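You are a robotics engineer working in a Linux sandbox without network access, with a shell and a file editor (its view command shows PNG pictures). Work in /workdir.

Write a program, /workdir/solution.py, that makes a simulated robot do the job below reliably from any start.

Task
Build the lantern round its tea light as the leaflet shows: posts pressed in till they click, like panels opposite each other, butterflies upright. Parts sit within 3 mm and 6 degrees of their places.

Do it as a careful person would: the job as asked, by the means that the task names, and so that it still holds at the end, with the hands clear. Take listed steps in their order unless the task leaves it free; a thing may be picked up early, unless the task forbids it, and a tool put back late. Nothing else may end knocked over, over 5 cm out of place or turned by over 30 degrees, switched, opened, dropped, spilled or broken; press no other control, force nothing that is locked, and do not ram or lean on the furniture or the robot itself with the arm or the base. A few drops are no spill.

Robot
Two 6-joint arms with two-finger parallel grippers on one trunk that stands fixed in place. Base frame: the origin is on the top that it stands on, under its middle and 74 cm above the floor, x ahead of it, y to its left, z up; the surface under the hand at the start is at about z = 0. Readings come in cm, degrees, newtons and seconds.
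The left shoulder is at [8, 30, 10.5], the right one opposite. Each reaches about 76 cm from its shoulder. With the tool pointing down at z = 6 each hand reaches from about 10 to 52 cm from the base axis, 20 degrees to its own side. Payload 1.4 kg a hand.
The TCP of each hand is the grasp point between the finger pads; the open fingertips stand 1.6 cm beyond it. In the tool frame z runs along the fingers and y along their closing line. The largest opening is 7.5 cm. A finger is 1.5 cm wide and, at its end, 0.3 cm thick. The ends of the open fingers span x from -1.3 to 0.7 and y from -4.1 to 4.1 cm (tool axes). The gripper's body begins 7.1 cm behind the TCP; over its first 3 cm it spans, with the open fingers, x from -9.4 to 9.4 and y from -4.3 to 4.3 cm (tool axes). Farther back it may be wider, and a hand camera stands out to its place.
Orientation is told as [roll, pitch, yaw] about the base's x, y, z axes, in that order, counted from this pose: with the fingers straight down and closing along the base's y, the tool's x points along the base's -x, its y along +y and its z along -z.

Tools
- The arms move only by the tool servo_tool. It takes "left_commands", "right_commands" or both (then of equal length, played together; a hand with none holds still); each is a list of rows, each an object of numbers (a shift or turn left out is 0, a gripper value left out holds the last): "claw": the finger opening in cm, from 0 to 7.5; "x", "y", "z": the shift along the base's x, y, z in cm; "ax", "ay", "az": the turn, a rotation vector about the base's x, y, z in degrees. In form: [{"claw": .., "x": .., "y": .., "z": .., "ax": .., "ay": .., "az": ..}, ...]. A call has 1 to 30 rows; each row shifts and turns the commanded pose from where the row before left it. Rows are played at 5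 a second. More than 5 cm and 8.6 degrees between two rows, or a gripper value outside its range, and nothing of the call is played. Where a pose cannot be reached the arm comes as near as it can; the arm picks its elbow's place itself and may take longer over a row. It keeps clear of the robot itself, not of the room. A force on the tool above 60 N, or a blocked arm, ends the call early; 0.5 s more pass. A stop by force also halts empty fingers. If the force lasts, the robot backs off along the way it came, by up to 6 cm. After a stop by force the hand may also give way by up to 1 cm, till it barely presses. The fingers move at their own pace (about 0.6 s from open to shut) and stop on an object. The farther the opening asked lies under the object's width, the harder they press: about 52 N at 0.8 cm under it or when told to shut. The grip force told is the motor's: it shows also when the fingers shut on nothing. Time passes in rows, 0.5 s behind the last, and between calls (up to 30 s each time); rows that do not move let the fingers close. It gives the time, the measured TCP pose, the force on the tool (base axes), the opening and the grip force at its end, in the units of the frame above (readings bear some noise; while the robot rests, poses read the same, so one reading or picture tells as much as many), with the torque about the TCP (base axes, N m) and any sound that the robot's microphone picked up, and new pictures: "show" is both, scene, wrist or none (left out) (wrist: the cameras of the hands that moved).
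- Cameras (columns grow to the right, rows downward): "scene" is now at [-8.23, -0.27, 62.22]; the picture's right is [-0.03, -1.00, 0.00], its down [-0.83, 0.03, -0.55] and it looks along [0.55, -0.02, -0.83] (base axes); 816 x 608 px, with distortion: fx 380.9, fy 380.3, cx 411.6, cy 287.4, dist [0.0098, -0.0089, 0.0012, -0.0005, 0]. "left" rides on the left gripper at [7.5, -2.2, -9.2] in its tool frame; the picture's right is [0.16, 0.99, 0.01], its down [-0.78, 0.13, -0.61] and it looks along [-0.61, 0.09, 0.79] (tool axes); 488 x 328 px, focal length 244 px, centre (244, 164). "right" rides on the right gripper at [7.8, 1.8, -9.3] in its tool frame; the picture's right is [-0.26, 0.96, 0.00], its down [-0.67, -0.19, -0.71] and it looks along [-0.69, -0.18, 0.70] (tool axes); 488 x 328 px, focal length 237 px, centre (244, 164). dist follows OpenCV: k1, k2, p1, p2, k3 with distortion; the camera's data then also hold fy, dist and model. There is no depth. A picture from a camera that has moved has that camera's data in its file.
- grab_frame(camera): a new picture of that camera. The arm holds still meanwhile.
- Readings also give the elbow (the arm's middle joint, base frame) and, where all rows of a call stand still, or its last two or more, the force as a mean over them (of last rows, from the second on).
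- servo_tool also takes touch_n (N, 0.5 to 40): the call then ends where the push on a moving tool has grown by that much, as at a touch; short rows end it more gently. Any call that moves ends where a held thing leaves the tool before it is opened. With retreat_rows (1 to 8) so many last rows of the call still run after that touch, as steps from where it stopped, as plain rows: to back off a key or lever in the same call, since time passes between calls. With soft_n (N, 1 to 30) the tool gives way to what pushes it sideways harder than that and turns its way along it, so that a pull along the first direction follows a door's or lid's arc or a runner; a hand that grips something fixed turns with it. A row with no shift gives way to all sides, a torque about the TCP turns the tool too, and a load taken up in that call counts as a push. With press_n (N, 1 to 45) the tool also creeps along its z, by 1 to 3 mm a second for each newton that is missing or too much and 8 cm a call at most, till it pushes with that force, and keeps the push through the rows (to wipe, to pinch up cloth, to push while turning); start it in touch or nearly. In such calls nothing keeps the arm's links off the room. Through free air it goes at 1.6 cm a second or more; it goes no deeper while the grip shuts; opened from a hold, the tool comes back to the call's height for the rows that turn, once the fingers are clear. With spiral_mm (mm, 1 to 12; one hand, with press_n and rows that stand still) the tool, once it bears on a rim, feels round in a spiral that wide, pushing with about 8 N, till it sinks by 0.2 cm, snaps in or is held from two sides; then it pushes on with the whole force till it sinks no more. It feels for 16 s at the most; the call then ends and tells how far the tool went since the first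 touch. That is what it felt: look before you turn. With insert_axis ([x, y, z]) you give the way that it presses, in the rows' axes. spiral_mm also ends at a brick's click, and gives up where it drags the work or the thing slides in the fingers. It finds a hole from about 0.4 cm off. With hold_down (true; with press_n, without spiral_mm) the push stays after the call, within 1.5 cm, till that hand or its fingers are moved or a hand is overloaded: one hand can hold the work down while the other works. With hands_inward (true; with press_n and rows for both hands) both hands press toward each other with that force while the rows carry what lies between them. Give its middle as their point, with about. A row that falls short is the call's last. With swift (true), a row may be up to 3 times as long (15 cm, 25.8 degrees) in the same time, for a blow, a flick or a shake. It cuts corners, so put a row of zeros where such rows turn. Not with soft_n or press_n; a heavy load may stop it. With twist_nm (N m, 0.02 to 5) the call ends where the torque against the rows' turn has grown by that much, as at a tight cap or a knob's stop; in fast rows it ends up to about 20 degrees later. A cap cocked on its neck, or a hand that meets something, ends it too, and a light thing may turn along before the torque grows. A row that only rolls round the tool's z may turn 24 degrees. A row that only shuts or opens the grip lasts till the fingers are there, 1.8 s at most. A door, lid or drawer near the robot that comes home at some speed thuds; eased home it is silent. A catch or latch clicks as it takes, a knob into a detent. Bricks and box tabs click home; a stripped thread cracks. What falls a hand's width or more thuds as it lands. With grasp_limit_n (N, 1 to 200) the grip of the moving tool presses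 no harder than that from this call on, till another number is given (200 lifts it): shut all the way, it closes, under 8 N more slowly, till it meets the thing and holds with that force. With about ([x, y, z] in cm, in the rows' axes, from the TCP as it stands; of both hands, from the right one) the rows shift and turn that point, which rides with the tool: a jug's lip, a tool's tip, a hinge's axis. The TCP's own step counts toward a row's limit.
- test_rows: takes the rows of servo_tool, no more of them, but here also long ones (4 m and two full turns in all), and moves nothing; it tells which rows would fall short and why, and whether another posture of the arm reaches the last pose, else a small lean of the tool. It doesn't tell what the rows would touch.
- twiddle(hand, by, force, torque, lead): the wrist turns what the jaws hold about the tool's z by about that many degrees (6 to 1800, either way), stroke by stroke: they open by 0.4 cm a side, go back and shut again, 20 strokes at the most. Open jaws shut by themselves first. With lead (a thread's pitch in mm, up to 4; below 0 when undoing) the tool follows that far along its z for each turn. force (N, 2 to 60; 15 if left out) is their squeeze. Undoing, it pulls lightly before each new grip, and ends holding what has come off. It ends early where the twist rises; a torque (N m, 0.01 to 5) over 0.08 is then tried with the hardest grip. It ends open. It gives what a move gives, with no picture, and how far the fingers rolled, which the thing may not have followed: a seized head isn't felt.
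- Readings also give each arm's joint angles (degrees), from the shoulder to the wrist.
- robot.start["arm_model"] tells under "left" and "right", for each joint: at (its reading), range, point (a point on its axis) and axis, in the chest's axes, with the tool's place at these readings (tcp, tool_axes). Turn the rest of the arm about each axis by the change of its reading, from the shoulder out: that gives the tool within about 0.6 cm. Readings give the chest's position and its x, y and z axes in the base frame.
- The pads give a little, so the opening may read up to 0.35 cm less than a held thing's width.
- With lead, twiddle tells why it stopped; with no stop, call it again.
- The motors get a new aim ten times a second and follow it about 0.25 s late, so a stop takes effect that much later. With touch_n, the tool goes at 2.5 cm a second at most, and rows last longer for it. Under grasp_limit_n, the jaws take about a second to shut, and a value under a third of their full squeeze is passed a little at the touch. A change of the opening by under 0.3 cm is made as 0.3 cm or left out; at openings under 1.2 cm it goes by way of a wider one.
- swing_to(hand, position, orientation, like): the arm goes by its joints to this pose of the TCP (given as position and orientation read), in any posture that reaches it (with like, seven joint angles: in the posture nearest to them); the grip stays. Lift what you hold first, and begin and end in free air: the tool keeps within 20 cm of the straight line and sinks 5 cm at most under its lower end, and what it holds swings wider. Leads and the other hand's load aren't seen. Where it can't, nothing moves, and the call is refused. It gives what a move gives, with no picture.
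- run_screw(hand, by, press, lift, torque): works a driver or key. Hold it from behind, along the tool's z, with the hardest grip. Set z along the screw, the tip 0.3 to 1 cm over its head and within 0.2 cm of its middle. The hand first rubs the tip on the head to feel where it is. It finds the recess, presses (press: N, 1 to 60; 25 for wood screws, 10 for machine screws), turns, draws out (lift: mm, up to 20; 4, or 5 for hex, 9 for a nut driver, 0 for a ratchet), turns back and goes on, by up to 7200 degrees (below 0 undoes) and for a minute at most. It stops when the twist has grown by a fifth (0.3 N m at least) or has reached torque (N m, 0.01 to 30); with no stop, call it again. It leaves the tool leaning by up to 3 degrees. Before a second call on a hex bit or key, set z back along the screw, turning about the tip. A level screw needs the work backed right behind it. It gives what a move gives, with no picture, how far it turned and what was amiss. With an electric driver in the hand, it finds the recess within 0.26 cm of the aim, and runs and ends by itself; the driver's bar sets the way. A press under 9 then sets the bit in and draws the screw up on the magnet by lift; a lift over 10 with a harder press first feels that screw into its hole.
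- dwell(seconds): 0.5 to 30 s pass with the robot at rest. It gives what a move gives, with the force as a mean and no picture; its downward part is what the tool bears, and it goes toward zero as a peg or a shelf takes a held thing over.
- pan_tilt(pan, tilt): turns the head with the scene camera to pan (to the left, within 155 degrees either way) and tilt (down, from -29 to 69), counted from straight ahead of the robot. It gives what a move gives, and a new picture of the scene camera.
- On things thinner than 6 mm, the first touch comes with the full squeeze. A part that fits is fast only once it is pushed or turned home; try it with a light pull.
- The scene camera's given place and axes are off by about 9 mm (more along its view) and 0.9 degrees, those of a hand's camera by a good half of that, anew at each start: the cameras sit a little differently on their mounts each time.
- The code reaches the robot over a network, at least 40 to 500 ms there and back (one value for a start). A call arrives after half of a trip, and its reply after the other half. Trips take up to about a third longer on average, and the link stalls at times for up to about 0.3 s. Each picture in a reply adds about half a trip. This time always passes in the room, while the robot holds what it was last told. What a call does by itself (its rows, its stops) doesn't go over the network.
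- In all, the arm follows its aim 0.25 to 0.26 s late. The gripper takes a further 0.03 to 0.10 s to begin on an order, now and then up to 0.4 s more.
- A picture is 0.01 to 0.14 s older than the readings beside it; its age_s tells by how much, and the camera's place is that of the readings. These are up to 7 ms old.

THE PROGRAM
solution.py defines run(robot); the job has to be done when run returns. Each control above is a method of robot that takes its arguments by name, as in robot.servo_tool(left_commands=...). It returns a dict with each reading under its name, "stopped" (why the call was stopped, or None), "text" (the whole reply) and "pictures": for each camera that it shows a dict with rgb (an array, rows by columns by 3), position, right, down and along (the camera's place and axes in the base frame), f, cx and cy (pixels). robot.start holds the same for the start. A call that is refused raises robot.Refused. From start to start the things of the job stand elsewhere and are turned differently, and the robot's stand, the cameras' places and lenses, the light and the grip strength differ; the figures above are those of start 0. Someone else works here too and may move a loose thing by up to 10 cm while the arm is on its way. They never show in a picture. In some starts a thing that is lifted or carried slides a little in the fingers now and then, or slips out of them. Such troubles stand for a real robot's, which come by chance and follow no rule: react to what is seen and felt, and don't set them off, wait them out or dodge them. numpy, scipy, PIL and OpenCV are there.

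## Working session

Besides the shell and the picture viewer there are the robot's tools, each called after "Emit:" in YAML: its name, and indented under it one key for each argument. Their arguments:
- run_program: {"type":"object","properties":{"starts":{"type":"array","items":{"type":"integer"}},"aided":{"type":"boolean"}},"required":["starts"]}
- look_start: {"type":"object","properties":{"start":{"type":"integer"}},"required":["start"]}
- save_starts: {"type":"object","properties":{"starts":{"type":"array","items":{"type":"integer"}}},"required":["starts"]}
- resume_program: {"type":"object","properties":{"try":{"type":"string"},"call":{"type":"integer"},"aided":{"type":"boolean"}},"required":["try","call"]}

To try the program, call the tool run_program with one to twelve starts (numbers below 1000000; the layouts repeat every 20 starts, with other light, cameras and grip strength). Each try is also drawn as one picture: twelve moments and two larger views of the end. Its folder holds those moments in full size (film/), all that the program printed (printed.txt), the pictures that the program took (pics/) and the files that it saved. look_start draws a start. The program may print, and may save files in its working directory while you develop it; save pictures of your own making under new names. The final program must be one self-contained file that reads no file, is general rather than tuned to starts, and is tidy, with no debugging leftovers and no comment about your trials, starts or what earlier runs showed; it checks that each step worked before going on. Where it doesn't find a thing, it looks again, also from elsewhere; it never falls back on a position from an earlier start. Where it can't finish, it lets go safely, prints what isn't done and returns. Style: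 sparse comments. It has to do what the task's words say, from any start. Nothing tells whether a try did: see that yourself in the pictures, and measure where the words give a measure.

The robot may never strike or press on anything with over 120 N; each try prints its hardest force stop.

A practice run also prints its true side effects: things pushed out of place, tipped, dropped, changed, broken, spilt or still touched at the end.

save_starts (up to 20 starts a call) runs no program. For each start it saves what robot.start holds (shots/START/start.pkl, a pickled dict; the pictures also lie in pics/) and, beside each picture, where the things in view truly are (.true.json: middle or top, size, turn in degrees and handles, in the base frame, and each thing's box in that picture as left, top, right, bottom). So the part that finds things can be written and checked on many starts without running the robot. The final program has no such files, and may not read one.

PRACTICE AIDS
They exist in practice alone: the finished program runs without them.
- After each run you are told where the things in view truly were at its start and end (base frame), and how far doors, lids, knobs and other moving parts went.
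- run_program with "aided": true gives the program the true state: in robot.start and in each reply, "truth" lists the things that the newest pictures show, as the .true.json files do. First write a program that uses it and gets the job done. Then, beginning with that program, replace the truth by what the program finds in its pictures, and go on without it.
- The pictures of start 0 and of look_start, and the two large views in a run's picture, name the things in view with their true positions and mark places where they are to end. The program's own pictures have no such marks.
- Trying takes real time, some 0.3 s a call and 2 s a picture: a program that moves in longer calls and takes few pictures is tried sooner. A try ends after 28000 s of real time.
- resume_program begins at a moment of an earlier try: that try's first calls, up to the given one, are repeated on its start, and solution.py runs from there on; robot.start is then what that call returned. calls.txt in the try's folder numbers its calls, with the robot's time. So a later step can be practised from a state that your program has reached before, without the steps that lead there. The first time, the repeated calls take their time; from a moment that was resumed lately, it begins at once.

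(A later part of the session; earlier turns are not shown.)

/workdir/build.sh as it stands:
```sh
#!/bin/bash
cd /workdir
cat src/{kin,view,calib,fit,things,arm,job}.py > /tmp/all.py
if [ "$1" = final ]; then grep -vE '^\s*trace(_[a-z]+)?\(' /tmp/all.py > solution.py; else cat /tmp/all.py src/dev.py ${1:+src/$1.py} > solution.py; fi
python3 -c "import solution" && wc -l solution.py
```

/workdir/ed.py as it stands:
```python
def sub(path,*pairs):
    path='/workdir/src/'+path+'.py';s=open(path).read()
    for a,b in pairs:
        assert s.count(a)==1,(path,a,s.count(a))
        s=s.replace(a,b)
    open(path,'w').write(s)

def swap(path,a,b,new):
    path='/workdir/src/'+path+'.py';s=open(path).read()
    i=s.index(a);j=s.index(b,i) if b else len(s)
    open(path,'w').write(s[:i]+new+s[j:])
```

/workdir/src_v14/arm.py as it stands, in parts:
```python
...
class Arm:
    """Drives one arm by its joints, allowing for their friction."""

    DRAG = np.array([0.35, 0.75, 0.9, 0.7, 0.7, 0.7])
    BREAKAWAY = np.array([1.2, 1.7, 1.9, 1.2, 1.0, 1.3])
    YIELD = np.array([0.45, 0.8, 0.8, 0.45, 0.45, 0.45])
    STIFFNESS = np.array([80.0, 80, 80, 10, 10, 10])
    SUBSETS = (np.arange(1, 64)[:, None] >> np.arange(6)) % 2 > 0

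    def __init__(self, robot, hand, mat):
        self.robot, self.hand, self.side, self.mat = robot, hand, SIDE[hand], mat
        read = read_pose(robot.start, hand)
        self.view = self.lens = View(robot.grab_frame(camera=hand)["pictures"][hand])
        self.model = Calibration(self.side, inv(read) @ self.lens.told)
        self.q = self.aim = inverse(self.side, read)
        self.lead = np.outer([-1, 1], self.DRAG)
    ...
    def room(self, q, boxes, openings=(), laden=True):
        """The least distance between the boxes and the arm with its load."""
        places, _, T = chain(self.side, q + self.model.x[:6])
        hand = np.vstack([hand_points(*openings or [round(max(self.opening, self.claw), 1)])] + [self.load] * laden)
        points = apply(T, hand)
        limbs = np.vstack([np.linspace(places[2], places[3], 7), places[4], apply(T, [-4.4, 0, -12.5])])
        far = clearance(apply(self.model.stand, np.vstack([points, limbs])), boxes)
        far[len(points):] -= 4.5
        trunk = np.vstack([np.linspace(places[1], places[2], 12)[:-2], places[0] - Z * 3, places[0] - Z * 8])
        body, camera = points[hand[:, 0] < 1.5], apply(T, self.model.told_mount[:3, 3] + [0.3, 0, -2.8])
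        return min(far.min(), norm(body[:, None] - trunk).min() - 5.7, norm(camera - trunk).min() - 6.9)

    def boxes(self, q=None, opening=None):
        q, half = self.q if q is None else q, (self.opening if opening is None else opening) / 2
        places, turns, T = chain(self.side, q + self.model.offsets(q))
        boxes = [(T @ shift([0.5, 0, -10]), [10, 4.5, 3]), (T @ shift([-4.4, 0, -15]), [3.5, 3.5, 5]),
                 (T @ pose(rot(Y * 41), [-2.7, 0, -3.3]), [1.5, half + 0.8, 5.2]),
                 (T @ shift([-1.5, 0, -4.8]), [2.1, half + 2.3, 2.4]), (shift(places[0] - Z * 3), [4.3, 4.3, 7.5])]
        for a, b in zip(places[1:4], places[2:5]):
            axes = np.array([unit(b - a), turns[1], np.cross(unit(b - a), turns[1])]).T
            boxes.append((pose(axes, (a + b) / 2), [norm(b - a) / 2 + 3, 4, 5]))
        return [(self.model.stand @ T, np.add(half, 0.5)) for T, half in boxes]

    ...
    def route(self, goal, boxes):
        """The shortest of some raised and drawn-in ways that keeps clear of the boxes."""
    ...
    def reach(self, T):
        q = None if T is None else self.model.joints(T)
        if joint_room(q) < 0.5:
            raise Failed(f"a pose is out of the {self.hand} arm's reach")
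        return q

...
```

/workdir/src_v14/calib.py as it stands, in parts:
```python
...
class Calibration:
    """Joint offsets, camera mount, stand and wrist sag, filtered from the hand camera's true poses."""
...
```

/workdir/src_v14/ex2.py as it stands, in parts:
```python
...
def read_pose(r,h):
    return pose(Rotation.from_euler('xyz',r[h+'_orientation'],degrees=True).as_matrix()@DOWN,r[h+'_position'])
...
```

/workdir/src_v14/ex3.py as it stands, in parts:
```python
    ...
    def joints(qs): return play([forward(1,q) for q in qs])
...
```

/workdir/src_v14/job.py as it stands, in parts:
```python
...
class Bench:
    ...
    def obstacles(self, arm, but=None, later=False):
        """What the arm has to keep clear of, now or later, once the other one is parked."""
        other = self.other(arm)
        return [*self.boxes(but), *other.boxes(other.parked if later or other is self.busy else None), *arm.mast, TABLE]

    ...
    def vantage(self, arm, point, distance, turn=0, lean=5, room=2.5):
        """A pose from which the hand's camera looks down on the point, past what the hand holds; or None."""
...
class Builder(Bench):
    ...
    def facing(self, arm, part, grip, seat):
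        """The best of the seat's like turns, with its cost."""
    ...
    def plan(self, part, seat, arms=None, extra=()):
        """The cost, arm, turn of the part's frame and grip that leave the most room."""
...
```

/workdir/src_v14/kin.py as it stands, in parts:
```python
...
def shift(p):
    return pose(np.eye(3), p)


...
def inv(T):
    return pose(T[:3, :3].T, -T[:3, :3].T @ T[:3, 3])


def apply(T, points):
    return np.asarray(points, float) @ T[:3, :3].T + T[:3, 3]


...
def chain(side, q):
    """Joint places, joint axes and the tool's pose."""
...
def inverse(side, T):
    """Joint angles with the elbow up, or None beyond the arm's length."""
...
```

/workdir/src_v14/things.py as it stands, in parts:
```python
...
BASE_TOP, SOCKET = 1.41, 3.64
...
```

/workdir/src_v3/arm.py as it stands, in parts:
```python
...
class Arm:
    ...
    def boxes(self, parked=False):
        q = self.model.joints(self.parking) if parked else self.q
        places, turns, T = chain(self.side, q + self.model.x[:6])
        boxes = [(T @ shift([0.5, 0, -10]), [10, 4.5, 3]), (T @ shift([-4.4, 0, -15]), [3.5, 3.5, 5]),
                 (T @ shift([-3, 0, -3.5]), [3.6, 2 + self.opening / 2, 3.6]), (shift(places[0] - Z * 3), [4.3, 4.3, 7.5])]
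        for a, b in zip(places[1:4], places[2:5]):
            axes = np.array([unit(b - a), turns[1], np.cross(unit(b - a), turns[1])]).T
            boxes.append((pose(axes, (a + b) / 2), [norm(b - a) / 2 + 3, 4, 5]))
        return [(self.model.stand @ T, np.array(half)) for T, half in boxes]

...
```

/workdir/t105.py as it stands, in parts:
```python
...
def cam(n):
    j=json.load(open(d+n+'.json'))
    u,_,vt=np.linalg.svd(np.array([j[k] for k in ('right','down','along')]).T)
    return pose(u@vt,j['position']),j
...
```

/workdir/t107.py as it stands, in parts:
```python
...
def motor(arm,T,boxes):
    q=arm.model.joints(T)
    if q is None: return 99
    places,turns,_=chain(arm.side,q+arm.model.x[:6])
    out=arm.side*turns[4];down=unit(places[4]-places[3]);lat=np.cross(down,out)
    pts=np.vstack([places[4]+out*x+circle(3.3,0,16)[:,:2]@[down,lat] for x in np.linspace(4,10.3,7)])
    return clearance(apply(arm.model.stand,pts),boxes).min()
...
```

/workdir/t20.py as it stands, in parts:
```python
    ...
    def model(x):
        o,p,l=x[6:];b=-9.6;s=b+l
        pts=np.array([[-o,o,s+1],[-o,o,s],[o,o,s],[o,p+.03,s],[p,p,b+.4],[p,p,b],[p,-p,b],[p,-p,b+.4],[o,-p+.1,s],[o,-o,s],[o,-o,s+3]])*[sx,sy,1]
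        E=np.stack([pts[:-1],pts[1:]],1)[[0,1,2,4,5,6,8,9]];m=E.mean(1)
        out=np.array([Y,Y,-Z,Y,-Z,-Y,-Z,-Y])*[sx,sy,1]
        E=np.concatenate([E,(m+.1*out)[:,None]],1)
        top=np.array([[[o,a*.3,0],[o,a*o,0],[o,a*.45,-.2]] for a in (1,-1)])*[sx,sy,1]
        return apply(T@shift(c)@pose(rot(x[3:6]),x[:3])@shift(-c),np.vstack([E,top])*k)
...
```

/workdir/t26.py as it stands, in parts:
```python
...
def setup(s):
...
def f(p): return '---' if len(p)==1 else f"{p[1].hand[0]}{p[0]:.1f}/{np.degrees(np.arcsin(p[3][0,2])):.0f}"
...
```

```bash
cd /workdir && python3 - <<'E'
from ed import *
sub('arm',
('''        places, _, T = chain(self.side, q + self.model.x[:6])
        hand =''','''        places, turns, T = chain(self.side, q + self.model.x[:6])
        hand ='''),
('''        limbs = np.vstack([np.linspace(places[2], places[3], 7), places[4], apply(T, [-4.4, 0, -12.5])])
''','''        wrist = np.linspace(places[4], places[4] + self.side * turns[4] * self.MOTOR, 3)
        limbs = np.vstack([np.linspace(places[2], places[3], 7), wrist, apply(T, [-4.4, 0, -12.5])])
'''),
('''        for a, b in zip(places[1:4], places[2:5]):
''','''        for a, b in zip(places[1:5], [*places[2:5], places[4] + self.side * turns[4] * self.MOTOR]):
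'''),
('''    SUBSETS = (''','''    MOTOR = 7.3  # how far the wrist's motor stands out
    SUBSETS = ('''))
E
sed -n 143,172p src/arm.py; cat t107_old.out | cut -c1-220
```

```text
                                          like=np.insert(self.aim, 2, 0).tolist()))
            self.drift = 0

    def room(self, q, boxes, openings=(), laden=True):
        """The least distance between the boxes and the arm with its load."""
        places, turns, T = chain(self.side, q + self.model.x[:6])
        hand = np.vstack([hand_points(*openings or [round(max(self.opening, self.claw), 1)])] + [self.load] * laden)
        points = apply(T, hand)
        wrist = np.linspace(places[4], places[4] + self.side * turns[4] * self.MOTOR, 3)
        limbs = np.vstack([np.linspace(places[2], places[3], 7), wrist, apply(T, [-4.4, 0, -12.5])])
        far = clearance(apply(self.model.stand, np.vstack([points, limbs])), boxes)
        far[len(points):] -= 4.5
        trunk = np.vstack([np.linspace(places[1], places[2], 12)[:-2], places[0] - Z * 3, places[0] - Z * 8])
        body, camera = points[hand[:, 0] < 1.5], apply(T, self.model.told_mount[:3, 3] + [0.3, 0, -2.8])
        return min(far.min(), norm(body[:, None] - trunk).min() - 5.7, norm(camera - trunk).min() - 6.9)

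    def boxes(self, q=None, opening=None):
        q, half = self.q if q is None else q, (self.opening if opening is None else opening) / 2
        places, turns, T = chain(self.side, q + self.model.offsets(q))
        boxes = [(T @ shift([0.5, 0, -10]), [10, 4.5, 3]), (T @ shift([-4.4, 0, -15]), [3.5, 3.5, 5]),
                 (T @ pose(rot(Y * 41), [-2.7, 0, -3.3]), [1.5, half + 0.8, 5.2]),
                 (T @ shift([-1.5, 0, -4.8]), [2.1, half + 2.3, 2.4]), (shift(places[0] - Z * 3), [4.3, 4.3, 7.5])]
        for a, b in zip(places[1:5], [*places[2:5], places[4] + self.side * turns[4] * self.MOTOR]):
            axes = np.array([unit(b - a), turns[1], np.cross(unit(b - a), turns[1])]).T
            boxes.append((pose(axes, (a + b) / 2), [norm(b - a) / 2 + 3, 4, 5]))
        return [(self.model.stand @ T, np.add(half, 0.5)) for T, half in boxes]

    def spaced(self, stops):
        way = []
        for a, b in zip(stops, stops[1:]):
  0 te:r2.9/3 po:r2.6/15 po:l2.4/15 po:l1.8/15 po:l1.1/15 te:l3.0/22 te:l2.3/16 pu:l2.6/22 pu:l2.4/16 ro:r1.8/10
  1 te:r2.4/3 po:r1.5/15 po:r1.6/15 po:r1.7/15 po:r1.3/15 te:r4.1/16 te:l3.5/22 pu:r4.4/10 pu:l3.5/16 ro:r1.5/10
  2 te:r3.0/3 po:l2.1/15 po:l1.8/15 po:l1.3/15 po:l1.2/15 te:l2.3/16 te:l2.4/16 pu:r5.1/22 pu:l6.8/16 ro:r2.4/10
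  3 te:r3.2/3 po:l2.0/15 po:l1.5/15 po:l1.1/15 po:l1.0/15 te:r4.2/22 te:l3.6/22 pu:l2.0/16 pu:l2.1/16 ro:r2.1/10
  4 te:r2.9/3 po:l2.2/15 po:l1.2/15 po:l1.5/15 po:l1.2/15 te:l3.2/22 te:l2.4/16 pu:l2.3/16 pu:l2.5/16 ro:r2.4/10
  5 te:r9.4/-31 po:r1.3/15 po:r1.4/15 po:r2.3/22 po:r1.5/15 te:r2.7/16 te:r2.8/16 pu:r3.0/16 pu:r3.1/22 ro:r0.6/10
  6 te:r2.8/3 po:r2.2/15 po:r2.0/22 po:l2.1/15 po:l1.4/15 te:l6.0/22 te:l3.6/22 pu:l2.4/16 pu:l2.6/16 ro:r1.6/10
  7 te:r2.7/3 po:r1.6/15 po:r1.9/15 po:r2.5/22 po:r1.6/15 te:r3.0/16 te:r3.0/16 pu:r3.9/22 pu:r3.2/22 ro:r1.0/10
  8 te:r5.1/-16 po:r1.2/15 po:r1.5/15 po:r1.4/15 po:r1.8/15 te:l3.3/22 te:l2.3/16 pu:r4.4/16 pu:r3.6/16 ro:r0.7/10
  9 te:r2.5/3 po:r2.3/22 po:r2.5/22 po:r2.8/15 po:r2.0/15 te:l4.3/29 te:l2.7/22 pu:l3.1/22 pu:l2.9/22 ro:r1.9/10
 10 te:r3.1/3 po:l2.1/15 po:l1.6/15 po:l1.4/15 po:l1.1/15 te:l4.5/22 te:l2.6/22 pu:l2.4/16 pu:l2.5/16 ro:r2.5/10
 11 te:r2.7/3 po:r1.9/15 po:r1.9/15 po:l2.2/15 po:l1.2/15 te:r3.7/16 te:l3.2/22 pu:l2.2/16 pu:l2.7/22 ro:r2.1/10
 12 te:r2.6/3 po:r1.6/15 po:r1.9/15 po:r1.5/15 po:r1.6/15 te:r2.8/16 te:r2.9/16 pu:r2.8/16 pu:r3.6/22 ro:r1.2/10
 13 te:r3.2/3 po:l2.4/15 po:l1.5/15 po:l1.2/15 po:l1.1/15 te:l5.8/22 te:l3.0/22 pu:l2.3/16 pu:l2.4/16 ro:r2.5/10
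 14 te:r2.9/3 po:r2.0/15 po:r1.9/15 po:l2.2/15 po:l1.3/15 te:r3.4/16 te:r3.1/16 pu:r3.3/16 pu:l3.1/16 ro:r2.2/10
 15 te:r2.8/3 po:r1.8/15 po:r1.9/15 po:r2.3/22 po:l2.0/15 te:l3.3/22 te:l2.7/22 pu:l2.9/22 pu:l2.8/22 ro:r1.8/10
 16 te:r2.9/3 po:r2.5/15 po:r3.0/30 po:l2.6/15 po:l1.8/15 te:r7.9/22 te:l7.7/22 pu:l3.0/22 pu:l3.2/22 ro:r1.9/10
 17 te:r2.7/3 po:l2.3/15 po:l1.3/15 po:l1.1/15 po:l1.3/15 te:l2.8/22 te:l2.3/16 pu:l2.1/16 pu:l2.3/16 ro:r1.7/10
 19 te:r2.8/3 po:l2.2/15 po:l1.4/15 po:l1.5/15 po:l1.3/15 te:r4.6/22 te:r5.1/22 pu:r4.1/22 pu:l4.8/10 ro:r1.8/10
 20 te:r2.9/3 po:r2.6/15 po:l2.4/15 po:l1.8/15 po:l1.1/15 te:l3.0/22 te:l2.3/16 pu:l2.8/22 pu:l2.4/16 ro:r1.8/10
 21 te:r2.4/3 po:r1.5/15 po:r1.6/15 po:r1.7/15 po:r1.3/15 te:r2.6/16 te:r2.7/16 pu:r3.1/22 pu:l3.3/22 ro:r1.5/10
 22 te:r3.0/3 po:l2.1/15 po:l1.8/15 po:l1.3/15 po:l1.2/15 te:l2.3/16 te:l2.4/16 pu:r8.0/22 pu:l6.8/16 ro:r2.4/10
 23 te:r3.2/3 po:l2.0/15 po:l1.5/15 po:l1.1/15 po:l1.0/15 te:r4.1/22 te:l3.6/22 pu:l2.0/16 pu:l2.1/16 ro:r2.1/10
 24 te:r2.9/3 po:l2.2/15 po:l1.2/15 po:l1.5/15 po:l1.2/15 te:l3.2/22 te:l2.4/16 pu:l2.3/16 pu:l2.5/16 ro:r2.4/10
 25 te:r9.4/-31 po:r1.3/15 po:r1.4/15 po:r2.3/22 po:r1.5/15 te:r2.7/16 te:r2.8/16 pu:r3.0/16 pu:r3.1/22 ro:r0.6/10
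 26 te:r2.8/3 po:r2.2/15 po:r2.1/22 po:l2.1/15 po:l1.4/15 te:r5.8/16 te:l5.5/16 pu:l4.1/16 pu:l4.3/10 ro:r1.6/10
 27 te:r2.7/3 po:r1.6/15 po:r1.9/15 po:r2.5/22 po:r1.6/15 te:r3.0/16 te:r3.0/16 pu:r3.1/16 pu:r4.0/22 ro:r1.0/10
 28 te:r5.1/-16 po:r1.2/15 po:r1.2/15 po:r1.4/15 po:r1.8/15 te:l3.3/22 te:l2.3/16 pu:r4.4/16 pu:r3.6/16 ro:r0.7/10
 29 te:r2.5/3 po:r2.3/22 po:r2.5/22 po:r2.8/15 po:r2.0/15 te:r3.4/22 te:r4.2/29 pu:r4.3/29 pu:r5.0/29 ro:r1.2/10
 30 te:r3.1/3 po:l2.1/15 po:l1.6/15 po:l1.5/15 po:l1.1/15 te:l4.5/22 te:l2.9/16 pu:l2.4/16 pu:l2.5/16 ro:r2.5/10
 31 te:r2.7/3 po:r1.9/15 po:r1.9/15 po:l2.2/15 po:l1.2/15 te:r3.7/16 te:l3.2/22 pu:l2.2/16 pu:l2.8/22 ro:r2.1/10
 32 te:r2.6/3 po:r1.6/15 po:r1.9/15 po:r1.5/15 po:r1.6/15 te:r2.8/16 te:r2.9/16 pu:r2.8/16 pu:r3.6/22 ro:r1.2/10
 33 te:r3.2/3 po:l2.5/15 po:l1.8/15 po:l1.7/15 po:l1.2/15 te:l5.8/22 te:l3.0/22 pu:l2.3/16 pu:l2.4/16 ro:r2.5/10
```

```bash
cd /workdir && tail -3 t107_old.out | cut -c1-200; timeout 570 python3 t107.py t107_new.pkl 225 5 25 45 8 28 0 1 2 3 4 6 7 9 10 11 12 13 14 15 16 17 19 36 > t107_new.out; wc -l t107_new.out; while read l; do s=$(echo "$l" | awk '{print $1}'); o=$(awk -v s=$s '$1==s' t107_old.out | sed 's/^ *//'); if [ "$o" != "$l" ]; then echo "old $o"; echo "new $l"; fi; done < t107_new.out
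```

```text
127 te:r2.7/3 po:r1.6/15 po:r1.9/15 po:r2.4/22 po:r1.6/15 te:r4.7/10 te:r6.4/16 pu:r5.8/22 pu:r6.2/22 ro:r1.0/10
129 te:r2.5/3 po:r2.3/22 po:r2.5/22 po:r2.8/15 po:r2.0/15 te:r3.2/22 te:l3.4/22 pu:l3.1/22 pu:l2.9/22 ro:r1.9/10
225 te:r9.4/-31 po:r1.3/15 po:r1.4/15 po:r2.3/22 po:r1.5/15 te:r2.7/16 te:r2.8/16 pu:r3.0/16 pu:r3.1/22 ro:r0.6/10
24 t107_new.out
```

```bash
cd /workdir && cat > t108.py <<'E'
from t107 import *
def one(a):
    s,seed=a
    b,k=setup(s);b.busy=b.arms[1];rng=np.random.default_rng(seed)
    if seed:
        for arm in b.arms: arm.model.x[:6]=rng.normal(0,1,6)*Calibration.SPREAD[:6]*0.8;arm.model.x[12:14]=rng.normal(0,.2,2)
    seat=shift(Z*(BASE_TOP+1.5)*k);part=b.tea_light;o=f'{s} {seed:2d}'
    for m in (0,7.3):
        Arm.MOTOR=m+1e-6
        p=b.plan(part,seat)
        o+=' | '+f(p)
        if len(p)>1:
            cost,arm,turn,grip=p;side=b.facing(arm,part,grip,seat)[1];T=b.lantern.T@side@grip
            o+=f' motor {motor(arm,T,b.obstacles(arm,part,later=True)):.1f} q {arm.model.joints(T).round(0)}'
    return o
if __name__=='__main__':
    for o in Pool(2).imap(one,[(225,i) for i in range(16)]): print(o,flush=True)
E
timeout 570 python3 t108.py; python3 - <<'E'
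exec(open('/workdir/t105.py').read().split("k=0.97")[0].replace("print(","(lambda *a:0)("))
T=cam('077_right')[0]@inv(mount);print('live lean',np.degrees(np.arccos(-T[2,2])))
E
```

```text
225  0 | r9.4/-31 motor 4.5 q [ 33.  30. 104.  75.  75.  25.] | r9.4/-31 motor 4.5 q [ 33.  30. 104.  75.  75.  25.]
225  1 | r8.7/-31 motor 4.8 q [ 35.  31. 102.  75.  79.  21.] | r8.7/-31 motor 4.8 q [ 35.  31. 102.  75.  79.  21.]
225  2 | r10.2/-31 motor -0.2 q [ 66.  29. 104.  75. 105. -24.] | r10.2/-31 motor 4.5 q [ 33.  30. 104.  75.  76.  27.]
225  3 | r8.6/-31 motor -0.2 q [ 67.  28. 104.  75. 105. -25.] | r8.6/-31 motor 4.2 q [ 32.  27. 106.  74.  74.  30.]
225  4 | r6.7/-16 motor 4.5 q [ 46.  20. 110.  63.  86.   7.] | r6.7/-16 motor 4.5 q [ 46.  20. 110.  63.  86.   7.]
225  5 | r8.6/-16 motor 3.1 q [ 52.  20. 108.  70.  93. -10.] | r8.6/-16 motor 3.1 q [ 52.  20. 108.  70.  93. -10.]
225  6 | r8.1/-24 motor 0.2 q [ 58.  26. 105.  75.  99. -19.] | r8.1/-24 motor 5.2 q [ 40.  26. 105.  75.  85.  15.]
225  7 | r9.1/-31 motor 4.8 q [ 36.  31. 102.  75.  77.  23.] | r9.1/-31 motor 4.8 q [ 36.  31. 102.  75.  77.  23.]
225  8 | r8.5/-31 motor 4.4 q [ 32.  29. 104.  75.  73.  21.] | r8.5/-31 motor 4.4 q [ 32.  29. 104.  75.  73.  21.]
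225  9 | r10.7/-31 motor 5.3 q [ 40.  34. 101.  75.  81.   8.] | r10.7/-31 motor 5.3 q [ 40.  34. 101.  75.  81.   8.]
225 10 | r7.7/-16 motor 3.5 q [ 48.  21. 108.  69.  90.   2.] | r7.7/-16 motor 3.5 q [ 48.  21. 108.  69.  90.   2.]
225 11 | r8.8/-31 motor 4.5 q [ 32.  31. 103.  75.  74.  25.] | r8.8/-31 motor 4.5 q [ 32.  31. 103.  75.  74.  25.]
225 12 | r7.4/-24 motor 0.8 q [ 52.  27. 103.  73.  97.  -7.] | r7.4/-24 motor 0.8 q [ 48.  28. 102.  73.  94.   0.]
225 13 | r10.9/-31 motor -0.2 q [ 67.  29. 104.  75. 104. -27.] | r10.9/-31 motor 4.5 q [ 34.  30. 104.  75.  76.  23.]
225 14 | r9.3/-31 motor 4.2 q [ 30.  29. 105.  75.  73.  22.] | r9.3/-31 motor 4.2 q [ 30.  29. 105.  75.  73.  22.]
225 15 | r9.2/-24 motor 2.5 q [ 45.  27. 103.  75.  85.   8.] | r9.2/-24 motor 2.5 q [ 45.  27. 103.  75.  85.   8.]
live lean 29.07014061908771
```

```bash
cd /workdir && sed -i 's/MOTOR = 7.3  # how far the wrist.s motor stands out/MOTOR = 8.5  # how far the motor behind the wrist stands out/' src/arm.py && grep -n "MOTOR" src/arm.py && sed -i 's/for m in (0,7.3)/for m in (8.5,)/; s/\[(225,i) for i in range(16)\]/[(225,i) for i in (2,6,12,15,16,17,18,19,20,21,22,23)]+[(8,i) for i in range(1,5)]/' t108.py && timeout 170 python3 t108.py; timeout 400 python3 t107.py t107_new.pkl 5 8 0 1 2 6 7 9 11 12 13 15 16 19 > t107_new.out; wc -l t107_new.out; while read l; do s=$(echo "$l" | awk '{print $1}'); o=$(awk -v s=$s '$1==s' t107_old.out | sed 's/^ *//'); if [ "$o" != "$l" ]; then echo "old $o"; echo "new $l"; fi; done < t107_new.out
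```

```text
29:    MOTOR = 8.5  # how far the motor behind the wrist stands out
151:        wrist = np.linspace(places[4], places[4] + self.side * turns[4] * self.MOTOR, 3)
165:        for a, b in zip(places[1:5], [*places[2:5], places[4] + self.side * turns[4] * self.MOTOR]):
225  2 | r10.2/-31 motor 4.5 q [ 33.  30. 104.  75.  76.  27.]
225  6 | r8.1/-24 motor 5.2 q [ 40.  26. 105.  75.  85.  15.]
225 12 | r7.4/-24 motor 1.5 q [ 46.  28. 103.  73.  92.   4.]
225 15 | r9.2/-24 motor 2.5 q [ 45.  27. 103.  75.  85.   8.]
225 16 | r10.2/-31 motor 4.2 q [ 33.  28. 107.  75.  74.  26.]
225 17 | r10.6/-31 motor 5.3 q [ 38.  32. 102.  75.  84.  13.]
225 18 | r11.1/-31 motor 5.3 q [ 36.  31. 102.  75.  78.  18.]
225 19 | r13.2/-31 motor 4.8 q [ 35.  30. 104.  74.  76.  23.]
225 20 | r7.9/-16 motor 3.3 q [ 51.  21. 108.  67.  92.  -0.]
225 21 | r11.9/-31 motor 5.3 q [ 38.  31. 101.  75.  83.  21.]
225 22 | r12.8/-31 motor 5.2 q [41. 33. 99. 75. 75. 12.]
225 23 | r8.8/-31 motor 4.2 q [ 30.  28. 106.  74.  74.  25.]
8  1 | r5.2/-16 motor 2.6 q [ 62.  21. 107.  67.  93.  -6.]
8  2 | r5.1/-16 motor 2.3 q [ 59.  22. 106.  70.  89.   4.]
8  3 | r4.9/-7 motor 4.8 q [ 59.  11. 114.  61.  89.   8.]
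8  4 | r3.6/-7 motor 12.5 q [ 45. -11. 138.  48.  82. 105.]
14 t107_new.out
```

```bash
cd /workdir && cat > t109.py <<'E'
from t107 import *
def one(s):
    b,k=setup(s);st=b.robot.start;o=f'{s:3d}'
    for a in b.arms: a.q=inverse(a.side,read_pose(st,a.hand))
    def go(a,T,tag):
        nonlocal o
        boxes=b.obstacles(a)
        try:
            goal=a.reach(T);way=a.route(goal,boxes)
            r=[a.room(q,boxes) for q in [a.q]+way]
            if min(r)<1: o+=f' {tag}:{r[0]:.1f}/{min(r):.1f}'
            a.q=goal
        except Failed as e: o+=f' {tag}:FAILED {e}'
    L,R=b.arms
    go(L,L.parking,'Lpark');b.busy=R
    for a in (R,L):
        b.busy=a
        for turn in (0,55,-55,20): go(a,b.vantage(a,apply(b.lantern.T,Z*BASE_TOP),27,turn,15,5),a.hand[0]+str(turn))
        if a is R:
            for p in (b.tea_light,b.roof):
                v=b.vantage(a,p.T[:3,3]-Z*min(p.height/2,2.7),23,30)
                if v is None: o+=' no view of '+p.name
                else: go(a,v,p.name)
        go(a,a.parking,'park')
    return o
if __name__=='__main__':
    for o in Pool(2).imap(one,[s for s in SHOTS if s<20]+[225]): print(o,flush=True)
E
timeout 560 python3 t109.py
```

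```text
  0
  1
  2
  3
  4
  5 r0:0.8/0.8
  6
  7
  8
  9
 10
 11 Lpark:0.6/0.6
 12
 13
 14
 15
 16
 17 r0:0.2/0.2
 19
225 r0:0.8/0.8
```

```bash
cd /workdir && ./build.sh final && python3 lint.py; cp -r src src_v15 && cp solution.py final_v15.py; diff final_v14.py final_v15.py; grep -c "trace" solution.py; awk 'length>120' solution.py | wc -l
```

```text
2384 solution.py
never read [('run', 2370), ('_', 494)]
unused in plausible {'T', 'hiding'}
unused in odd_grips {'boxes'}
default never passed __init__ k
1285a1286
>     MOTOR = 8.5  # how far the motor behind the wrist stands out
1403c1404
<         places, _, T = chain(self.side, q + self.model.x[:6])
---
>         places, turns, T = chain(self.side, q + self.model.x[:6])
1406c1407,1408
<         limbs = np.vstack([np.linspace(places[2], places[3], 7), places[4], apply(T, [-4.4, 0, -12.5])])
---
>         wrist = np.linspace(places[4], places[4] + self.side * turns[4] * self.MOTOR, 3)
>         limbs = np.vstack([np.linspace(places[2], places[3], 7), wrist, apply(T, [-4.4, 0, -12.5])])
1419c1421
<         for a, b in zip(places[1:4], places[2:5]):
---
>         for a, b in zip(places[1:5], [*places[2:5], places[4] + self.side * turns[4] * self.MOTOR]):
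0
0
```

Emit:
run_program:
  starts: [225,245,265,248,234,235,236,237,238,241,264,279]

```text
start 225: the program ran to its end; ended at 847 s after 498 calls; force stops 0; side effects: none; picture: runs/056_start225/film.png
truly, at the start (base frame, cm): square lantern base middle [20.5, -12.8, 0.3], turned 77.0 degrees; teal butterfly panel middle [22.1, 12.8, 4.4], turned -99.0 degrees; purple flower panel middle [26.1, 12.1, 4.4], turned -99.0 degrees; teal butterfly panel middle [29.8, 11.6, 4.4], turned -99.0 degrees; purple flower panel middle [33.8, 11.0, 4.4], turned -99.0 degrees; white wax tea light middle [14.5, -29.9, 1.3], turned -19.0 degrees; lantern roof middle [26.3, -34.0, 3.2], turned 91.0 degrees; grooved post middle [21.1, 6.2, 4.4], turned 178.0 degrees; grooved post middle [24.9, 5.6, 4.4], turned -12.0 degrees; grooved post middle [28.7, 5.0, 4.4], turned -161.0 degrees; grooved post middle [32.6, 4.4, 4.4], turned -116.0 degrees; roof board middle [22.1, -29.5, 0.0], turned -97.0 degrees; lantern leaflet middle [51.9, -9.6, 12.6], turned -95.0 degrees; panel rack middle [27.5, 9.7, 0.5], turned -99.0 degrees; pink napkin middle [20.7, -61.1, 1.0], its own corners [[16.5, -63.6, -0.5], [12.2, -56.8, -0.5], [18.7, -49.7, -0.5], [30.3, -71.3, -0.5]], 32% lying open
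truly, at the end (base frame, cm): square lantern base middle [20.5, -12.8, 0.3], turned 77.0 degrees; purple flower panel middle [17.1, -12.0, 4.8], turned -103.0 degrees; lantern roof middle [20.6, -12.8, 11.1], turned 167.0 degrees; grooved post middle [16.3, -15.4, 4.5], turned 166.0 degrees; grooved post middle [17.9, -8.6, 4.5], turned -103.0 degrees; roof board middle [22.1, -29.5, 0.0], turned -97.0 degrees; pink napkin middle [20.7, -61.1, 1.0], its own corners [[16.5, -63.6, -0.5], [12.2, -56.8, -0.5], [18.7, -49.7, -0.5], [30.3, -71.3, -0.5]], 32% lying open; panel rack middle [27.5, 9.7, 0.5], turned -99.0 degrees; lantern leaflet middle [51.9, -9.6, 12.6], turned -95.0 degrees
The lantern is built.

start 245: the program ran to its end; ended at 926 s after 466 calls; force stops 0; side effects: none; picture: runs/056_start245/film.png
truly, at the start (base frame, cm): square lantern base middle [20.5, -12.8, 0.3], turned 77.0 degrees; teal butterfly panel middle [22.3, 12.7, 4.4], turned -99.0 degrees; purple flower panel middle [26.1, 12.1, 4.4], turned -99.0 degrees; teal butterfly panel middle [30.0, 11.6, 4.4], turned -99.0 degrees; purple flower panel middle [33.8, 11.0, 4.4], turned -99.0 degrees; white wax tea light middle [14.5, -29.9, 1.3], turned -19.0 degrees; lantern roof middle [26.3, -34.0, 3.2], turned 91.0 degrees; grooved post middle [21.1, 6.2, 4.4], turned 178.0 degrees; grooved post middle [24.9, 5.6, 4.4], turned -12.0 degrees; grooved post middle [28.7, 5.0, 4.4], turned -161.0 degrees; grooved post middle [32.6, 4.4, 4.4], turned -116.0 degrees; roof board middle [22.1, -29.5, 0.0], turned -97.0 degrees; lantern leaflet middle [51.9, -9.6, 12.6], turned -95.0 degrees; panel rack middle [27.5, 9.7, 0.5], turned -99.0 degrees; pink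 napkin middle [20.7, -61.1, 1.0], its own corners [[16.5, -63.6, -0.5], [12.2, -56.8, -0.5], [18.7, -49.7, -0.5], [30.3, -71.3, -0.5]], 32% lying open
truly, at the end (base frame, cm): square lantern base middle [20.5, -12.7, 0.3], turned 76.0 degrees; purple flower panel middle [17.1, -11.8, 4.8], turned -104.0 degrees; lantern roof middle [20.5, -12.7, 11.1], turned 165.0 degrees; grooved post middle [16.2, -15.3, 4.5], turned -15.0 degrees; grooved post middle [17.9, -8.5, 4.5], turned -105.0 degrees; roof board middle [22.1, -29.5, 0.0], turned -97.0 degrees; pink napkin middle [20.7, -61.1, 1.0], its own corners [[16.5, -63.6, -0.5], [12.2, -56.8, -0.5], [18.7, -49.7, -0.5], [30.3, -71.3, -0.5]], 32% lying open; panel rack middle [27.3, 9.8, 0.5], turned -99.0 degrees; lantern leaflet middle [51.9, -9.6, 12.6], turned -95.0 degrees
The lantern is built.

start 265: the program ran to its end; ended at 1145 s after 618 calls; force stops 0; side effects: none; picture: runs/056_start265/film.png
truly, at the start (base frame, cm): square lantern base middle [20.5, -12.8, 0.3], turned 77.0 degrees; teal butterfly panel middle [22.3, 12.7, 4.4], turned -99.0 degrees; purple flower panel middle [26.1, 12.1, 4.4], turned -99.0 degrees; teal butterfly panel middle [30.0, 11.6, 4.4], turned -99.0 degrees; purple flower panel middle [33.8, 11.0, 4.4], turned -99.0 degrees; white wax tea light middle [14.5, -29.9, 1.3], turned -19.0 degrees; lantern roof middle [26.3, -34.0, 3.2], turned 91.0 degrees; grooved post middle [21.1, 6.2, 4.4], turned 178.0 degrees; grooved post middle [24.9, 5.6, 4.4], turned -12.0 degrees; grooved post middle [28.7, 5.0, 4.4], turned -161.0 degrees; grooved post middle [32.6, 4.4, 4.4], turned -116.0 degrees; roof board middle [22.1, -29.5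, 0.0], turned -97.0 degrees; lantern leaflet middle [51.9, -9.6, 12.6], turned -95.0 degrees; panel rack middle [27.5, 9.7, 0.5], turned -99.0 degrees; pink napkin middle [20.7, -61.1, 1.0], its own corners [[16.5, -63.6, -0.5], [12.2, -56.8, -0.5], [18.7, -49.7, -0.5], [30.3, -71.3, -0.5]], 32% lying open
truly, at the end (base frame, cm): square lantern base middle [20.5, -12.7, 0.3], turned 76.0 degrees; purple flower panel middle [17.1, -11.9, 4.8], turned -104.0 degrees; lantern roof middle [20.6, -12.8, 11.1], turned 166.0 degrees; grooved post middle [16.3, -15.3, 4.5], turned -14.0 degrees; grooved post middle [18.0, -8.5, 4.5], turned -104.0 degrees; roof board middle [22.1, -29.5, 0.0], turned -97.0 degrees; pink napkin middle [20.7, -61.1, 1.0], its own corners [[16.5, -63.6, -0.5], [12.2, -56.8, -0.5], [18.7, -49.7, -0.5], [30.3, -71.3, -0.5]], 32% lying open; panel rack middle [27.4, 9.7, 0.5], turned -99.0 degrees; lantern leaflet middle [51.9, -9.6, 12.6], turned -95.0 degrees
The lantern is built.

start 248: the program ran to its end; ended at 841 s after 464 calls; force stops 0; side effects: none; picture: runs/056_start248/film.png
truly, at the start (base frame, cm): square lantern base middle [17.4, -9.8, 0.8], turned -177.0 degrees; teal butterfly panel middle [17.0, 13.6, 5.1], turned -103.0 degrees; purple flower panel middle [24.9, 11.7, 5.1], turned -103.0 degrees; teal butterfly panel middle [21.0, 12.6, 5.1], turned -103.0 degrees; purple flower panel middle [28.9, 10.7, 5.1], turned -103.0 degrees; white wax tea light middle [15.3, -32.4, 1.7], turned 102.0 degrees; lantern roof middle [31.1, -30.8, 3.4], turned -90.0 degrees; grooved post middle [15.2, 6.8, 5.1], turned 131.0 degrees; grooved post middle [19.2, 5.9, 5.1], turned 25.0 degrees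; grooved post middle [23.1, 4.9, 5.1], turned 97.0 degrees; grooved post middle [27.1, 4.0, 5.1], turned -160.0 degrees; roof board middle [22.0, -27.7, 0.4], turned -92.0 degrees; panel rack middle [22.2, 9.9, 0.9], turned -103.0 degrees; lantern leaflet middle [44.4, 0.3, 12.7], turned -90.0 degrees; pink napkin middle [23.3, -61.3, 1.4], its own corners [[19.5, -64.3, -0.1], [14.3, -58.2, -0.1], [19.8, -50.2, -0.1], [34.2, -70.2, -0.1]], 32% lying open
truly, at the end (base frame, cm): square lantern base middle [17.4, -9.8, 0.8], turned -177.0 degrees; teal butterfly panel middle [13.7, -9.9, 5.4], turned -87.0 degrees; lantern roof middle [17.4, -9.8, 12.0], turned 2.0 degrees; grooved post middle [13.5, -6.2, 5.1], turned 2.0 degrees; grooved post middle [20.9, -5.9, 5.1], turned -177.0 degrees; grooved post middle [13.9, -13.6, 5.1], turned -178.0 degrees; pink napkin middle [23.3, -61.3, 1.4], its own corners [[19.5, -64.3, -0.1], [14.3, -58.2, -0.1], [19.8, -50.2, -0.1], [34.2, -70.2, -0.1]], 32% lying open; roof board middle [22.0, -27.7, 0.4], turned -92.0 degrees; panel rack middle [22.2, 10.0, 0.9], turned -103.0 degrees
The lantern is built.

start 234: the program ran to its end; ended at 867 s after 474 calls; force stops 0; side effects: none; picture: runs/056_start234/film.png
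truly, at the start (base frame, cm): square lantern base middle [28.0, -4.9, 0.0], turned 11.0 degrees; teal butterfly panel middle [16.5, 11.3, 4.2], turned -75.0 degrees; purple flower panel middle [20.4, 12.4, 4.2], turned -75.0 degrees; teal butterfly panel middle [24.3, 13.4, 4.2], turned -75.0 degrees; purple flower panel middle [28.2, 14.5, 4.2], turned -75.0 degrees; white wax tea light middle [28.0, -17.4, 1.0], turned 94.0 degrees; lantern roof middle [38.7, -16.1, 2.6], turned -48.0 degrees; grooved post middle [18.1, 4.6, 4.2], turned -23.0 degrees; grooved post middle [22.0, 5.6, 4.2], turned 159.0 degrees; grooved post middle [25.9, 6.7, 4.2], turned 67.0 degrees; grooved post middle [29.8, 7.7, 4.2], turned 118.0 degrees; roof board middle [31.8, -21.3, -0.4], turned -95.0 degrees; panel rack middle [22.8, 10.6, 0.1], turned -75.0 degrees; pink napkin middle [39.0, -56.2, 0.6], its own corners [[35.8, -59.9, -0.9], [29.5, -55.0, -0.9], [33.3, -46.1, -0.9], [51.5, -62.6, -0.9]], 32% lying open; lantern leaflet middle [54.5, -1.2, 11.7], turned -83.0 degrees
truly, at the end (base frame, cm): square lantern base middle [28.0, -4.9, 0.0], turned 11.0 degrees; purple flower panel middle [24.4, -5.6, 4.6], turned -79.0 degrees; lantern roof middle [28.0, -4.9, 11.1], turned -79.0 degrees; grooved post middle [25.1, -9.2, 4.3], turned 11.0 degrees; grooved post middle [23.7, -2.0, 4.3], turned 101.0 degrees; grooved post middle [30.9, -0.7, 4.3], turned 101.0 degrees; pink napkin middle [39.0, -56.2, 0.6], its own corners [[35.8, -59.9, -0.9], [29.5, -55.0, -0.9], [33.3, -46.1, -0.9], [51.5, -62.6, -0.9]], 32% lying open; roof board middle [31.8, -21.3, -0.4], turned -95.0 degrees; panel rack middle [22.6, 10.6, 0.1], turned -75.0 degrees
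The lantern is built.

start 235: the program ran to its end; ended at 855 s after 476 calls; force stops 0; side effects: none; picture: runs/056_start235/film.png
truly, at the start (base frame, cm): square lantern base middle [28.2, -2.7, 0.3], turned -92.0 degrees; teal butterfly panel middle [18.0, 12.5, 4.5], turned -78.0 degrees; purple flower panel middle [21.9, 13.4, 4.5], turned -78.0 degrees; teal butterfly panel middle [25.8, 14.2, 4.5], turned -78.0 degrees; purple flower panel middle [29.7, 15.0, 4.5], turned -78.0 degrees; white wax tea light middle [19.9, -21.6, 1.2], turned 4.0 degrees; lantern roof middle [22.1, -33.4, 2.7], turned 17.0 degrees; grooved post middle [19.2, 5.8, 4.5], turned 175.0 degrees; grooved post middle [23.1, 6.6, 4.5], turned -68.0 degrees; grooved post middle [27.0, 7.5, 4.5], turned 50.0 degrees; grooved post middle [30.9, 8.3, 4.5], turned 174.0 degrees; roof board middle [26.7, -25.4, -0.1], turned -87.0 degrees; lantern leaflet middle [50.1, -9.0, 12.5], turned -86.0 degrees; panel rack middle [24.1, 11.5, 0.5], turned -78.0 degrees; pink napkin middle [34.0, -57.8, 0.9], its own corners [[30.6, -61.2, -0.6], [24.7, -55.7, -0.6], [29.2, -47.2, -0.6], [45.9, -65.3, -0.6]], 32% lying open
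truly, at the end (base frame, cm): square lantern base middle [28.3, -2.6, 0.3], turned -91.0 degrees; teal butterfly panel middle [28.3, -6.3, 4.9], turned 179.0 degrees; purple flower panel middle [31.9, -2.7, 4.9], turned -91.0 degrees; teal butterfly panel middle [28.3, 0.9, 4.9], turned -1.0 degrees; purple flower panel middle [24.7, -2.6, 4.9], turned -91.0 degrees; lantern roof middle [28.3, -2.6, 11.3], turned 89.0 degrees; grooved post middle [31.9, 0.9, 4.6], turned 180.0 degrees; grooved post middle [31.8, -6.3, 4.6], turned -90.0 degrees; grooved post middle [24.7, 1.0, 4.6], turned -1.0 degrees; grooved post middle [24.6, -6.2, 4.6], turned -91.0 degrees; pink napkin middle [34.0, -57.8, 0.9], its own corners [[30.6, -61.2, -0.6], [24.7, -55.7, -0.6], [29.2, -47.2, -0.6], [45.9, -65.3, -0.6]], 32% lying open; roof board middle [26.7, -25.4, -0.1], turned -87.0 degrees; panel rack middle [24.1, 11.5, 0.5], turned -78.0 degrees; lantern leaflet middle [50.1, -9.0, 12.5], turned -86.0 degrees
The lantern is built.

start 236: the program ran to its end; ended at 817 s after 432 calls; force stops 0; side effects: none; picture: runs/056_start236/film.png
truly, at the start (base frame, cm): square lantern base middle [31.3, -6.5, 0.2], turned 41.0 degrees; teal butterfly panel middle [26.7, 16.9, 4.4], turned -88.0 degrees; purple flower panel middle [30.7, 17.1, 4.4], turned -88.0 degrees; teal butterfly panel middle [34.6, 17.2, 4.4], turned -88.0 degrees; purple flower panel middle [38.6, 17.4, 4.4], turned -88.0 degrees; white wax tea light middle [25.6, -20.9, 1.1], turned 43.0 degrees; lantern roof middle [33.0, -25.8, 3.0], turned 83.0 degrees; grooved post middle [26.7, 10.1, 4.4], turned -86.0 degrees; grooved post middle [30.7, 10.2, 4.4], turned 41.0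 degrees; grooved post middle [34.7, 10.4, 4.4], turned 76.0 degrees; grooved post middle [38.7, 10.6, 4.4], turned -72.0 degrees; roof board middle [29.6, -24.2, -0.2], turned -102.0 degrees; lantern leaflet middle [52.2, -14.2, 12.2], turned -98.0 degrees; panel rack middle [32.5, 14.9, 0.4], turned -88.0 degrees; pink napkin middle [29.3, -55.0, 0.8], its own corners [[25.3, -57.8, -0.7], [20.5, -51.4, -0.7], [26.4, -43.8, -0.7], [39.8, -64.4, -0.7]], 32% lying open
truly, at the end (base frame, cm): square lantern base middle [31.3, -6.5, 0.2], turned 41.0 degrees; teal butterfly panel middle [33.7, -9.2, 4.8], turned -138.0 degrees; purple flower panel middle [28.5, -8.9, 4.8], turned -49.0 degrees; teal butterfly panel middle [28.9, -3.7, 4.8], turned -139.0 degrees; purple flower panel middle [34.0, -4.1, 4.8], turned -49.0 degrees; lantern roof middle [31.3, -6.5, 11.2], turned 131.0 degrees; grooved post middle [36.4, -6.8, 4.5], turned -138.0 degrees; grooved post middle [31.0, -11.6, 4.5], turned -49.0 degrees; grooved post middle [26.2, -6.2, 4.5], turned 132.0 degrees; grooved post middle [31.6, -1.4, 4.5], turned -138.0 degrees; pink napkin middle [29.3, -55.0, 0.8], its own corners [[25.3, -57.8, -0.7], [20.5, -51.4, -0.7], [26.4, -43.8, -0.7], [39.8, -64.4, -0.7]], 32% lying open; roof board middle [29.6, -24.2, -0.2], turned -102.0 degrees; panel rack middle [32.4, 14.8, 0.4], turned -88.0 degrees; lantern leaflet middle [52.2, -14.2, 12.2], turned -98.0 degrees
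The lantern is built.

start 237: the program ran to its end; ended at 841 s after 393 calls; force stops 0; side effects: none; picture: runs/056_start237/film.png
truly, at the start (base frame, cm): square lantern base middle [24.5, -0.2, 0.4], turned -120.0 degrees; teal butterfly panel middle [24.0, 20.8, 4.7], turned -93.0 degrees; purple flower panel middle [28.2, 20.6, 4.7], turned -93.0 degrees; teal butterfly panel middle [32.3, 20.4, 4.7], turned -93.0 degrees; purple flower panel middle [36.5, 20.2, 4.7], turned -93.0 degrees; white wax tea light middle [25.7, -25.0, 1.2], turned 179.0 degrees; lantern roof middle [21.3, -17.8, 3.2], turned 84.0 degrees; grooved post middle [23.5, 13.7, 4.7], turned -49.0 degrees; grooved post middle [27.6, 13.5, 4.7], turned 72.0 degrees; grooved post middle [31.8, 13.3, 4.7], turned -4.0 degrees; grooved post middle [35.9, 13.1, 4.7], turned 171.0 degrees; panel rack middle [29.9, 18.1, 0.5], turned -93.0 degrees; roof board middle [22.0, -19.3, -0.1], turned -94.0 degrees; lantern leaflet middle [54.3, -7.8, 11.8], turned -105.0 degrees; pink napkin middle [23.2, -51.9, 0.9], its own corners [[19.0, -54.4, -0.6], [14.7, -47.7, -0.6], [21.0, -40.5, -0.6], [33.0, -62.0, -0.6]], 32% lying open
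truly, at the end (base frame, cm): square lantern base middle [24.5, -0.2, 0.4], turned -120.0 degrees; teal butterfly panel middle [27.8, -2.1, 5.1], turned -121.0 degrees; purple flower panel middle [22.6, -3.4, 5.1], turned -30.0 degrees; teal butterfly panel middle [21.2, 1.7, 5.1], turned -120.0 degrees; purple flower panel middle [26.4, 3.0, 5.1], turned -30.0 degrees; lantern roof middle [24.6, -0.3, 11.8], turned 150.0 degrees; grooved post middle [19.4, -1.6, 4.8], turned -30.0 degrees; grooved post middle [29.7, 1.1, 4.8], turned 59.0 degrees; grooved post middle [25.9, -5.4, 4.8], turned -30.0 degrees; grooved post middle [23.2, 4.9, 4.8], turned 150.0 degrees; pink napkin middle [23.2, -51.9, 0.9], its own corners [[19.0, -54.4, -0.6], [14.7, -47.7, -0.6], [21.0, -40.5, -0.6], [33.0, -62.0, -0.6]], 32% lying open; roof board middle [22.0, -19.3, -0.1], turned -94.0 degrees; panel rack middle [29.9, 18.1, 0.5], turned -93.0 degrees
The lantern is built.

start 238: the simulator could not run this start; take another

start 241: the program ran to its end; ended at 1044 s after 626 calls; force stops 0; side effects: none; picture: runs/056_start241/film.png
truly, at the start (base frame, cm): square lantern base middle [20.6, -10.6, 0.5], turned -15.0 degrees; teal butterfly panel middle [11.7, 13.4, 4.7], turned -78.0 degrees; purple flower panel middle [15.7, 14.2, 4.7], turned -78.0 degrees; teal butterfly panel middle [19.6, 15.0, 4.7], turned -78.0 degrees; purple flower panel middle [23.5, 15.8, 4.7], turned -78.0 degrees; white wax tea light middle [22.8, -21.6, 1.3], turned 20.0 degrees; lantern roof middle [33.3, -29.6, 3.2], turned -41.0 degrees; grooved post middle [12.9, 6.6, 4.7], turned -64.0 degrees; grooved post middle [16.8, 7.4, 4.7], turned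 140.0 degrees; grooved post middle [20.8, 8.3, 4.7], turned -144.0 degrees; grooved post middle [24.7, 9.1, 4.7], turned 130.0 degrees; roof board middle [27.5, -26.1, 0.1], turned -85.0 degrees; lantern leaflet middle [47.2, -4.5, 11.9], turned -72.0 degrees; panel rack middle [17.9, 12.3, 0.7], turned -78.0 degrees; pink napkin middle [37.7, -57.1, 1.1], its own corners [[34.7, -61.0, -0.4], [28.2, -56.2, -0.4], [31.6, -47.2, -0.4], [50.4, -63.1, -0.4]], 32% lying open
truly, at the end (base frame, cm): square lantern base middle [20.6, -10.5, 0.5], turned -14.0 degrees; teal butterfly panel middle [24.1, -11.5, 5.1], turned -104.0 degrees; purple flower panel middle [19.8, -14.0, 5.1], turned 166.0 degrees; teal butterfly panel middle [17.1, -9.6, 5.1], turned -104.0 degrees; purple flower panel middle [21.5, -6.9, 5.1], turned -14.0 degrees; lantern roof middle [20.7, -10.5, 11.6], turned 75.0 degrees; grooved post middle [18.0, -6.1, 4.8], turned -105.0 degrees; grooved post middle [16.2, -13.1, 4.8], turned 76.0 degrees; grooved post middle [25.1, -7.9, 4.8], turned -105.0 degrees; grooved post middle [23.2, -14.9, 4.8], turned 165.0 degrees; roof board middle [27.5, -26.1, 0.1], turned -85.0 degrees; pink napkin middle [37.7, -57.1, 1.1], its own corners [[34.7, -61.0, -0.4], [28.2, -56.2, -0.4], [31.6, -47.2, -0.4], [50.4, -63.1, -0.4]], 32% lying open; panel rack middle [17.5, 12.2, 0.7], turned -78.0 degrees
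The lantern is built.

start 264: the program ran to its end; ended at 800 s after 400 calls; force stops 0; side effects: none; picture: runs/056_start264/film.png
truly, at the start (base frame, cm): square lantern base middle [25.4, 0.4, 0.1], turned 99.0 degrees; teal butterfly panel middle [27.8, 20.5, 4.3], turned -113.0 degrees; purple flower panel middle [31.5, 18.9, 4.3], turned -113.0 degrees; teal butterfly panel middle [35.4, 17.3, 4.3], turned -113.0 degrees; purple flower panel middle [38.9, 15.8, 4.3], turned -113.0 degrees; white wax tea light middle [21.9, -18.1, 1.0], turned 58.0 degrees; lantern roof middle [33.6, -14.9, 2.6], turned 121.0 degrees; grooved post middle [25.1, 14.1, 4.3], turned 115.0 degrees; grooved post middle [28.9, 12.6, 4.3], turned 72.0 degrees; grooved post middle [32.6, 11.0, 4.3], turned -178.0 degrees; grooved post middle [36.3, 9.5, 4.3], turned -19.0 degrees; panel rack middle [32.5, 16.0, 0.3], turned -113.0 degrees; roof board middle [26.7, -20.3, -0.3], turned -91.0 degrees; lantern leaflet middle [55.0, -4.3, 12.1], turned -104.0 degrees; pink napkin middle [22.0, -53.2, 0.7], its own corners [[17.8, -55.5, -0.8], [13.7, -48.6, -0.8], [20.4, -41.7, -0.8], [31.4, -63.7, -0.8]], 32% lying open
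truly, at the end (base frame, cm): square lantern base middle [25.4, 0.3, 0.1], turned 100.0 degrees; teal butterfly panel middle [26.1, -3.3, 4.7], turned -170.0 degrees; purple flower panel middle [29.0, 1.0, 4.7], turned 100.0 degrees; teal butterfly panel middle [24.7, 3.9, 4.7], turned -170.0 degrees; purple flower panel middle [21.9, -0.3, 4.7], turned 100.0 degrees; lantern roof middle [25.4, 0.4, 11.2], turned -170.0 degrees; grooved post middle [28.4, 4.5, 4.4], turned 100.0 degrees; grooved post middle [29.6, -2.7, 4.4], turned 9.0 degrees; grooved post middle [21.2, 3.3, 4.4], turned 100.0 degrees; grooved post middle [22.4, -3.9, 4.4], turned -81.0 degrees; pink napkin middle [22.0, -53.2, 0.7], its own corners [[17.8, -55.5, -0.8], [13.7, -48.6, -0.8], [20.4, -41.7, -0.8], [31.4, -63.7, -0.8]], 32% lying open; roof board middle [26.7, -20.3, -0.3], turned -91.0 degrees; panel rack middle [32.5, 16.0, 0.3], turned -112.0 degrees
The lantern is built.

start 279: the simulator could not run this start; take another
```

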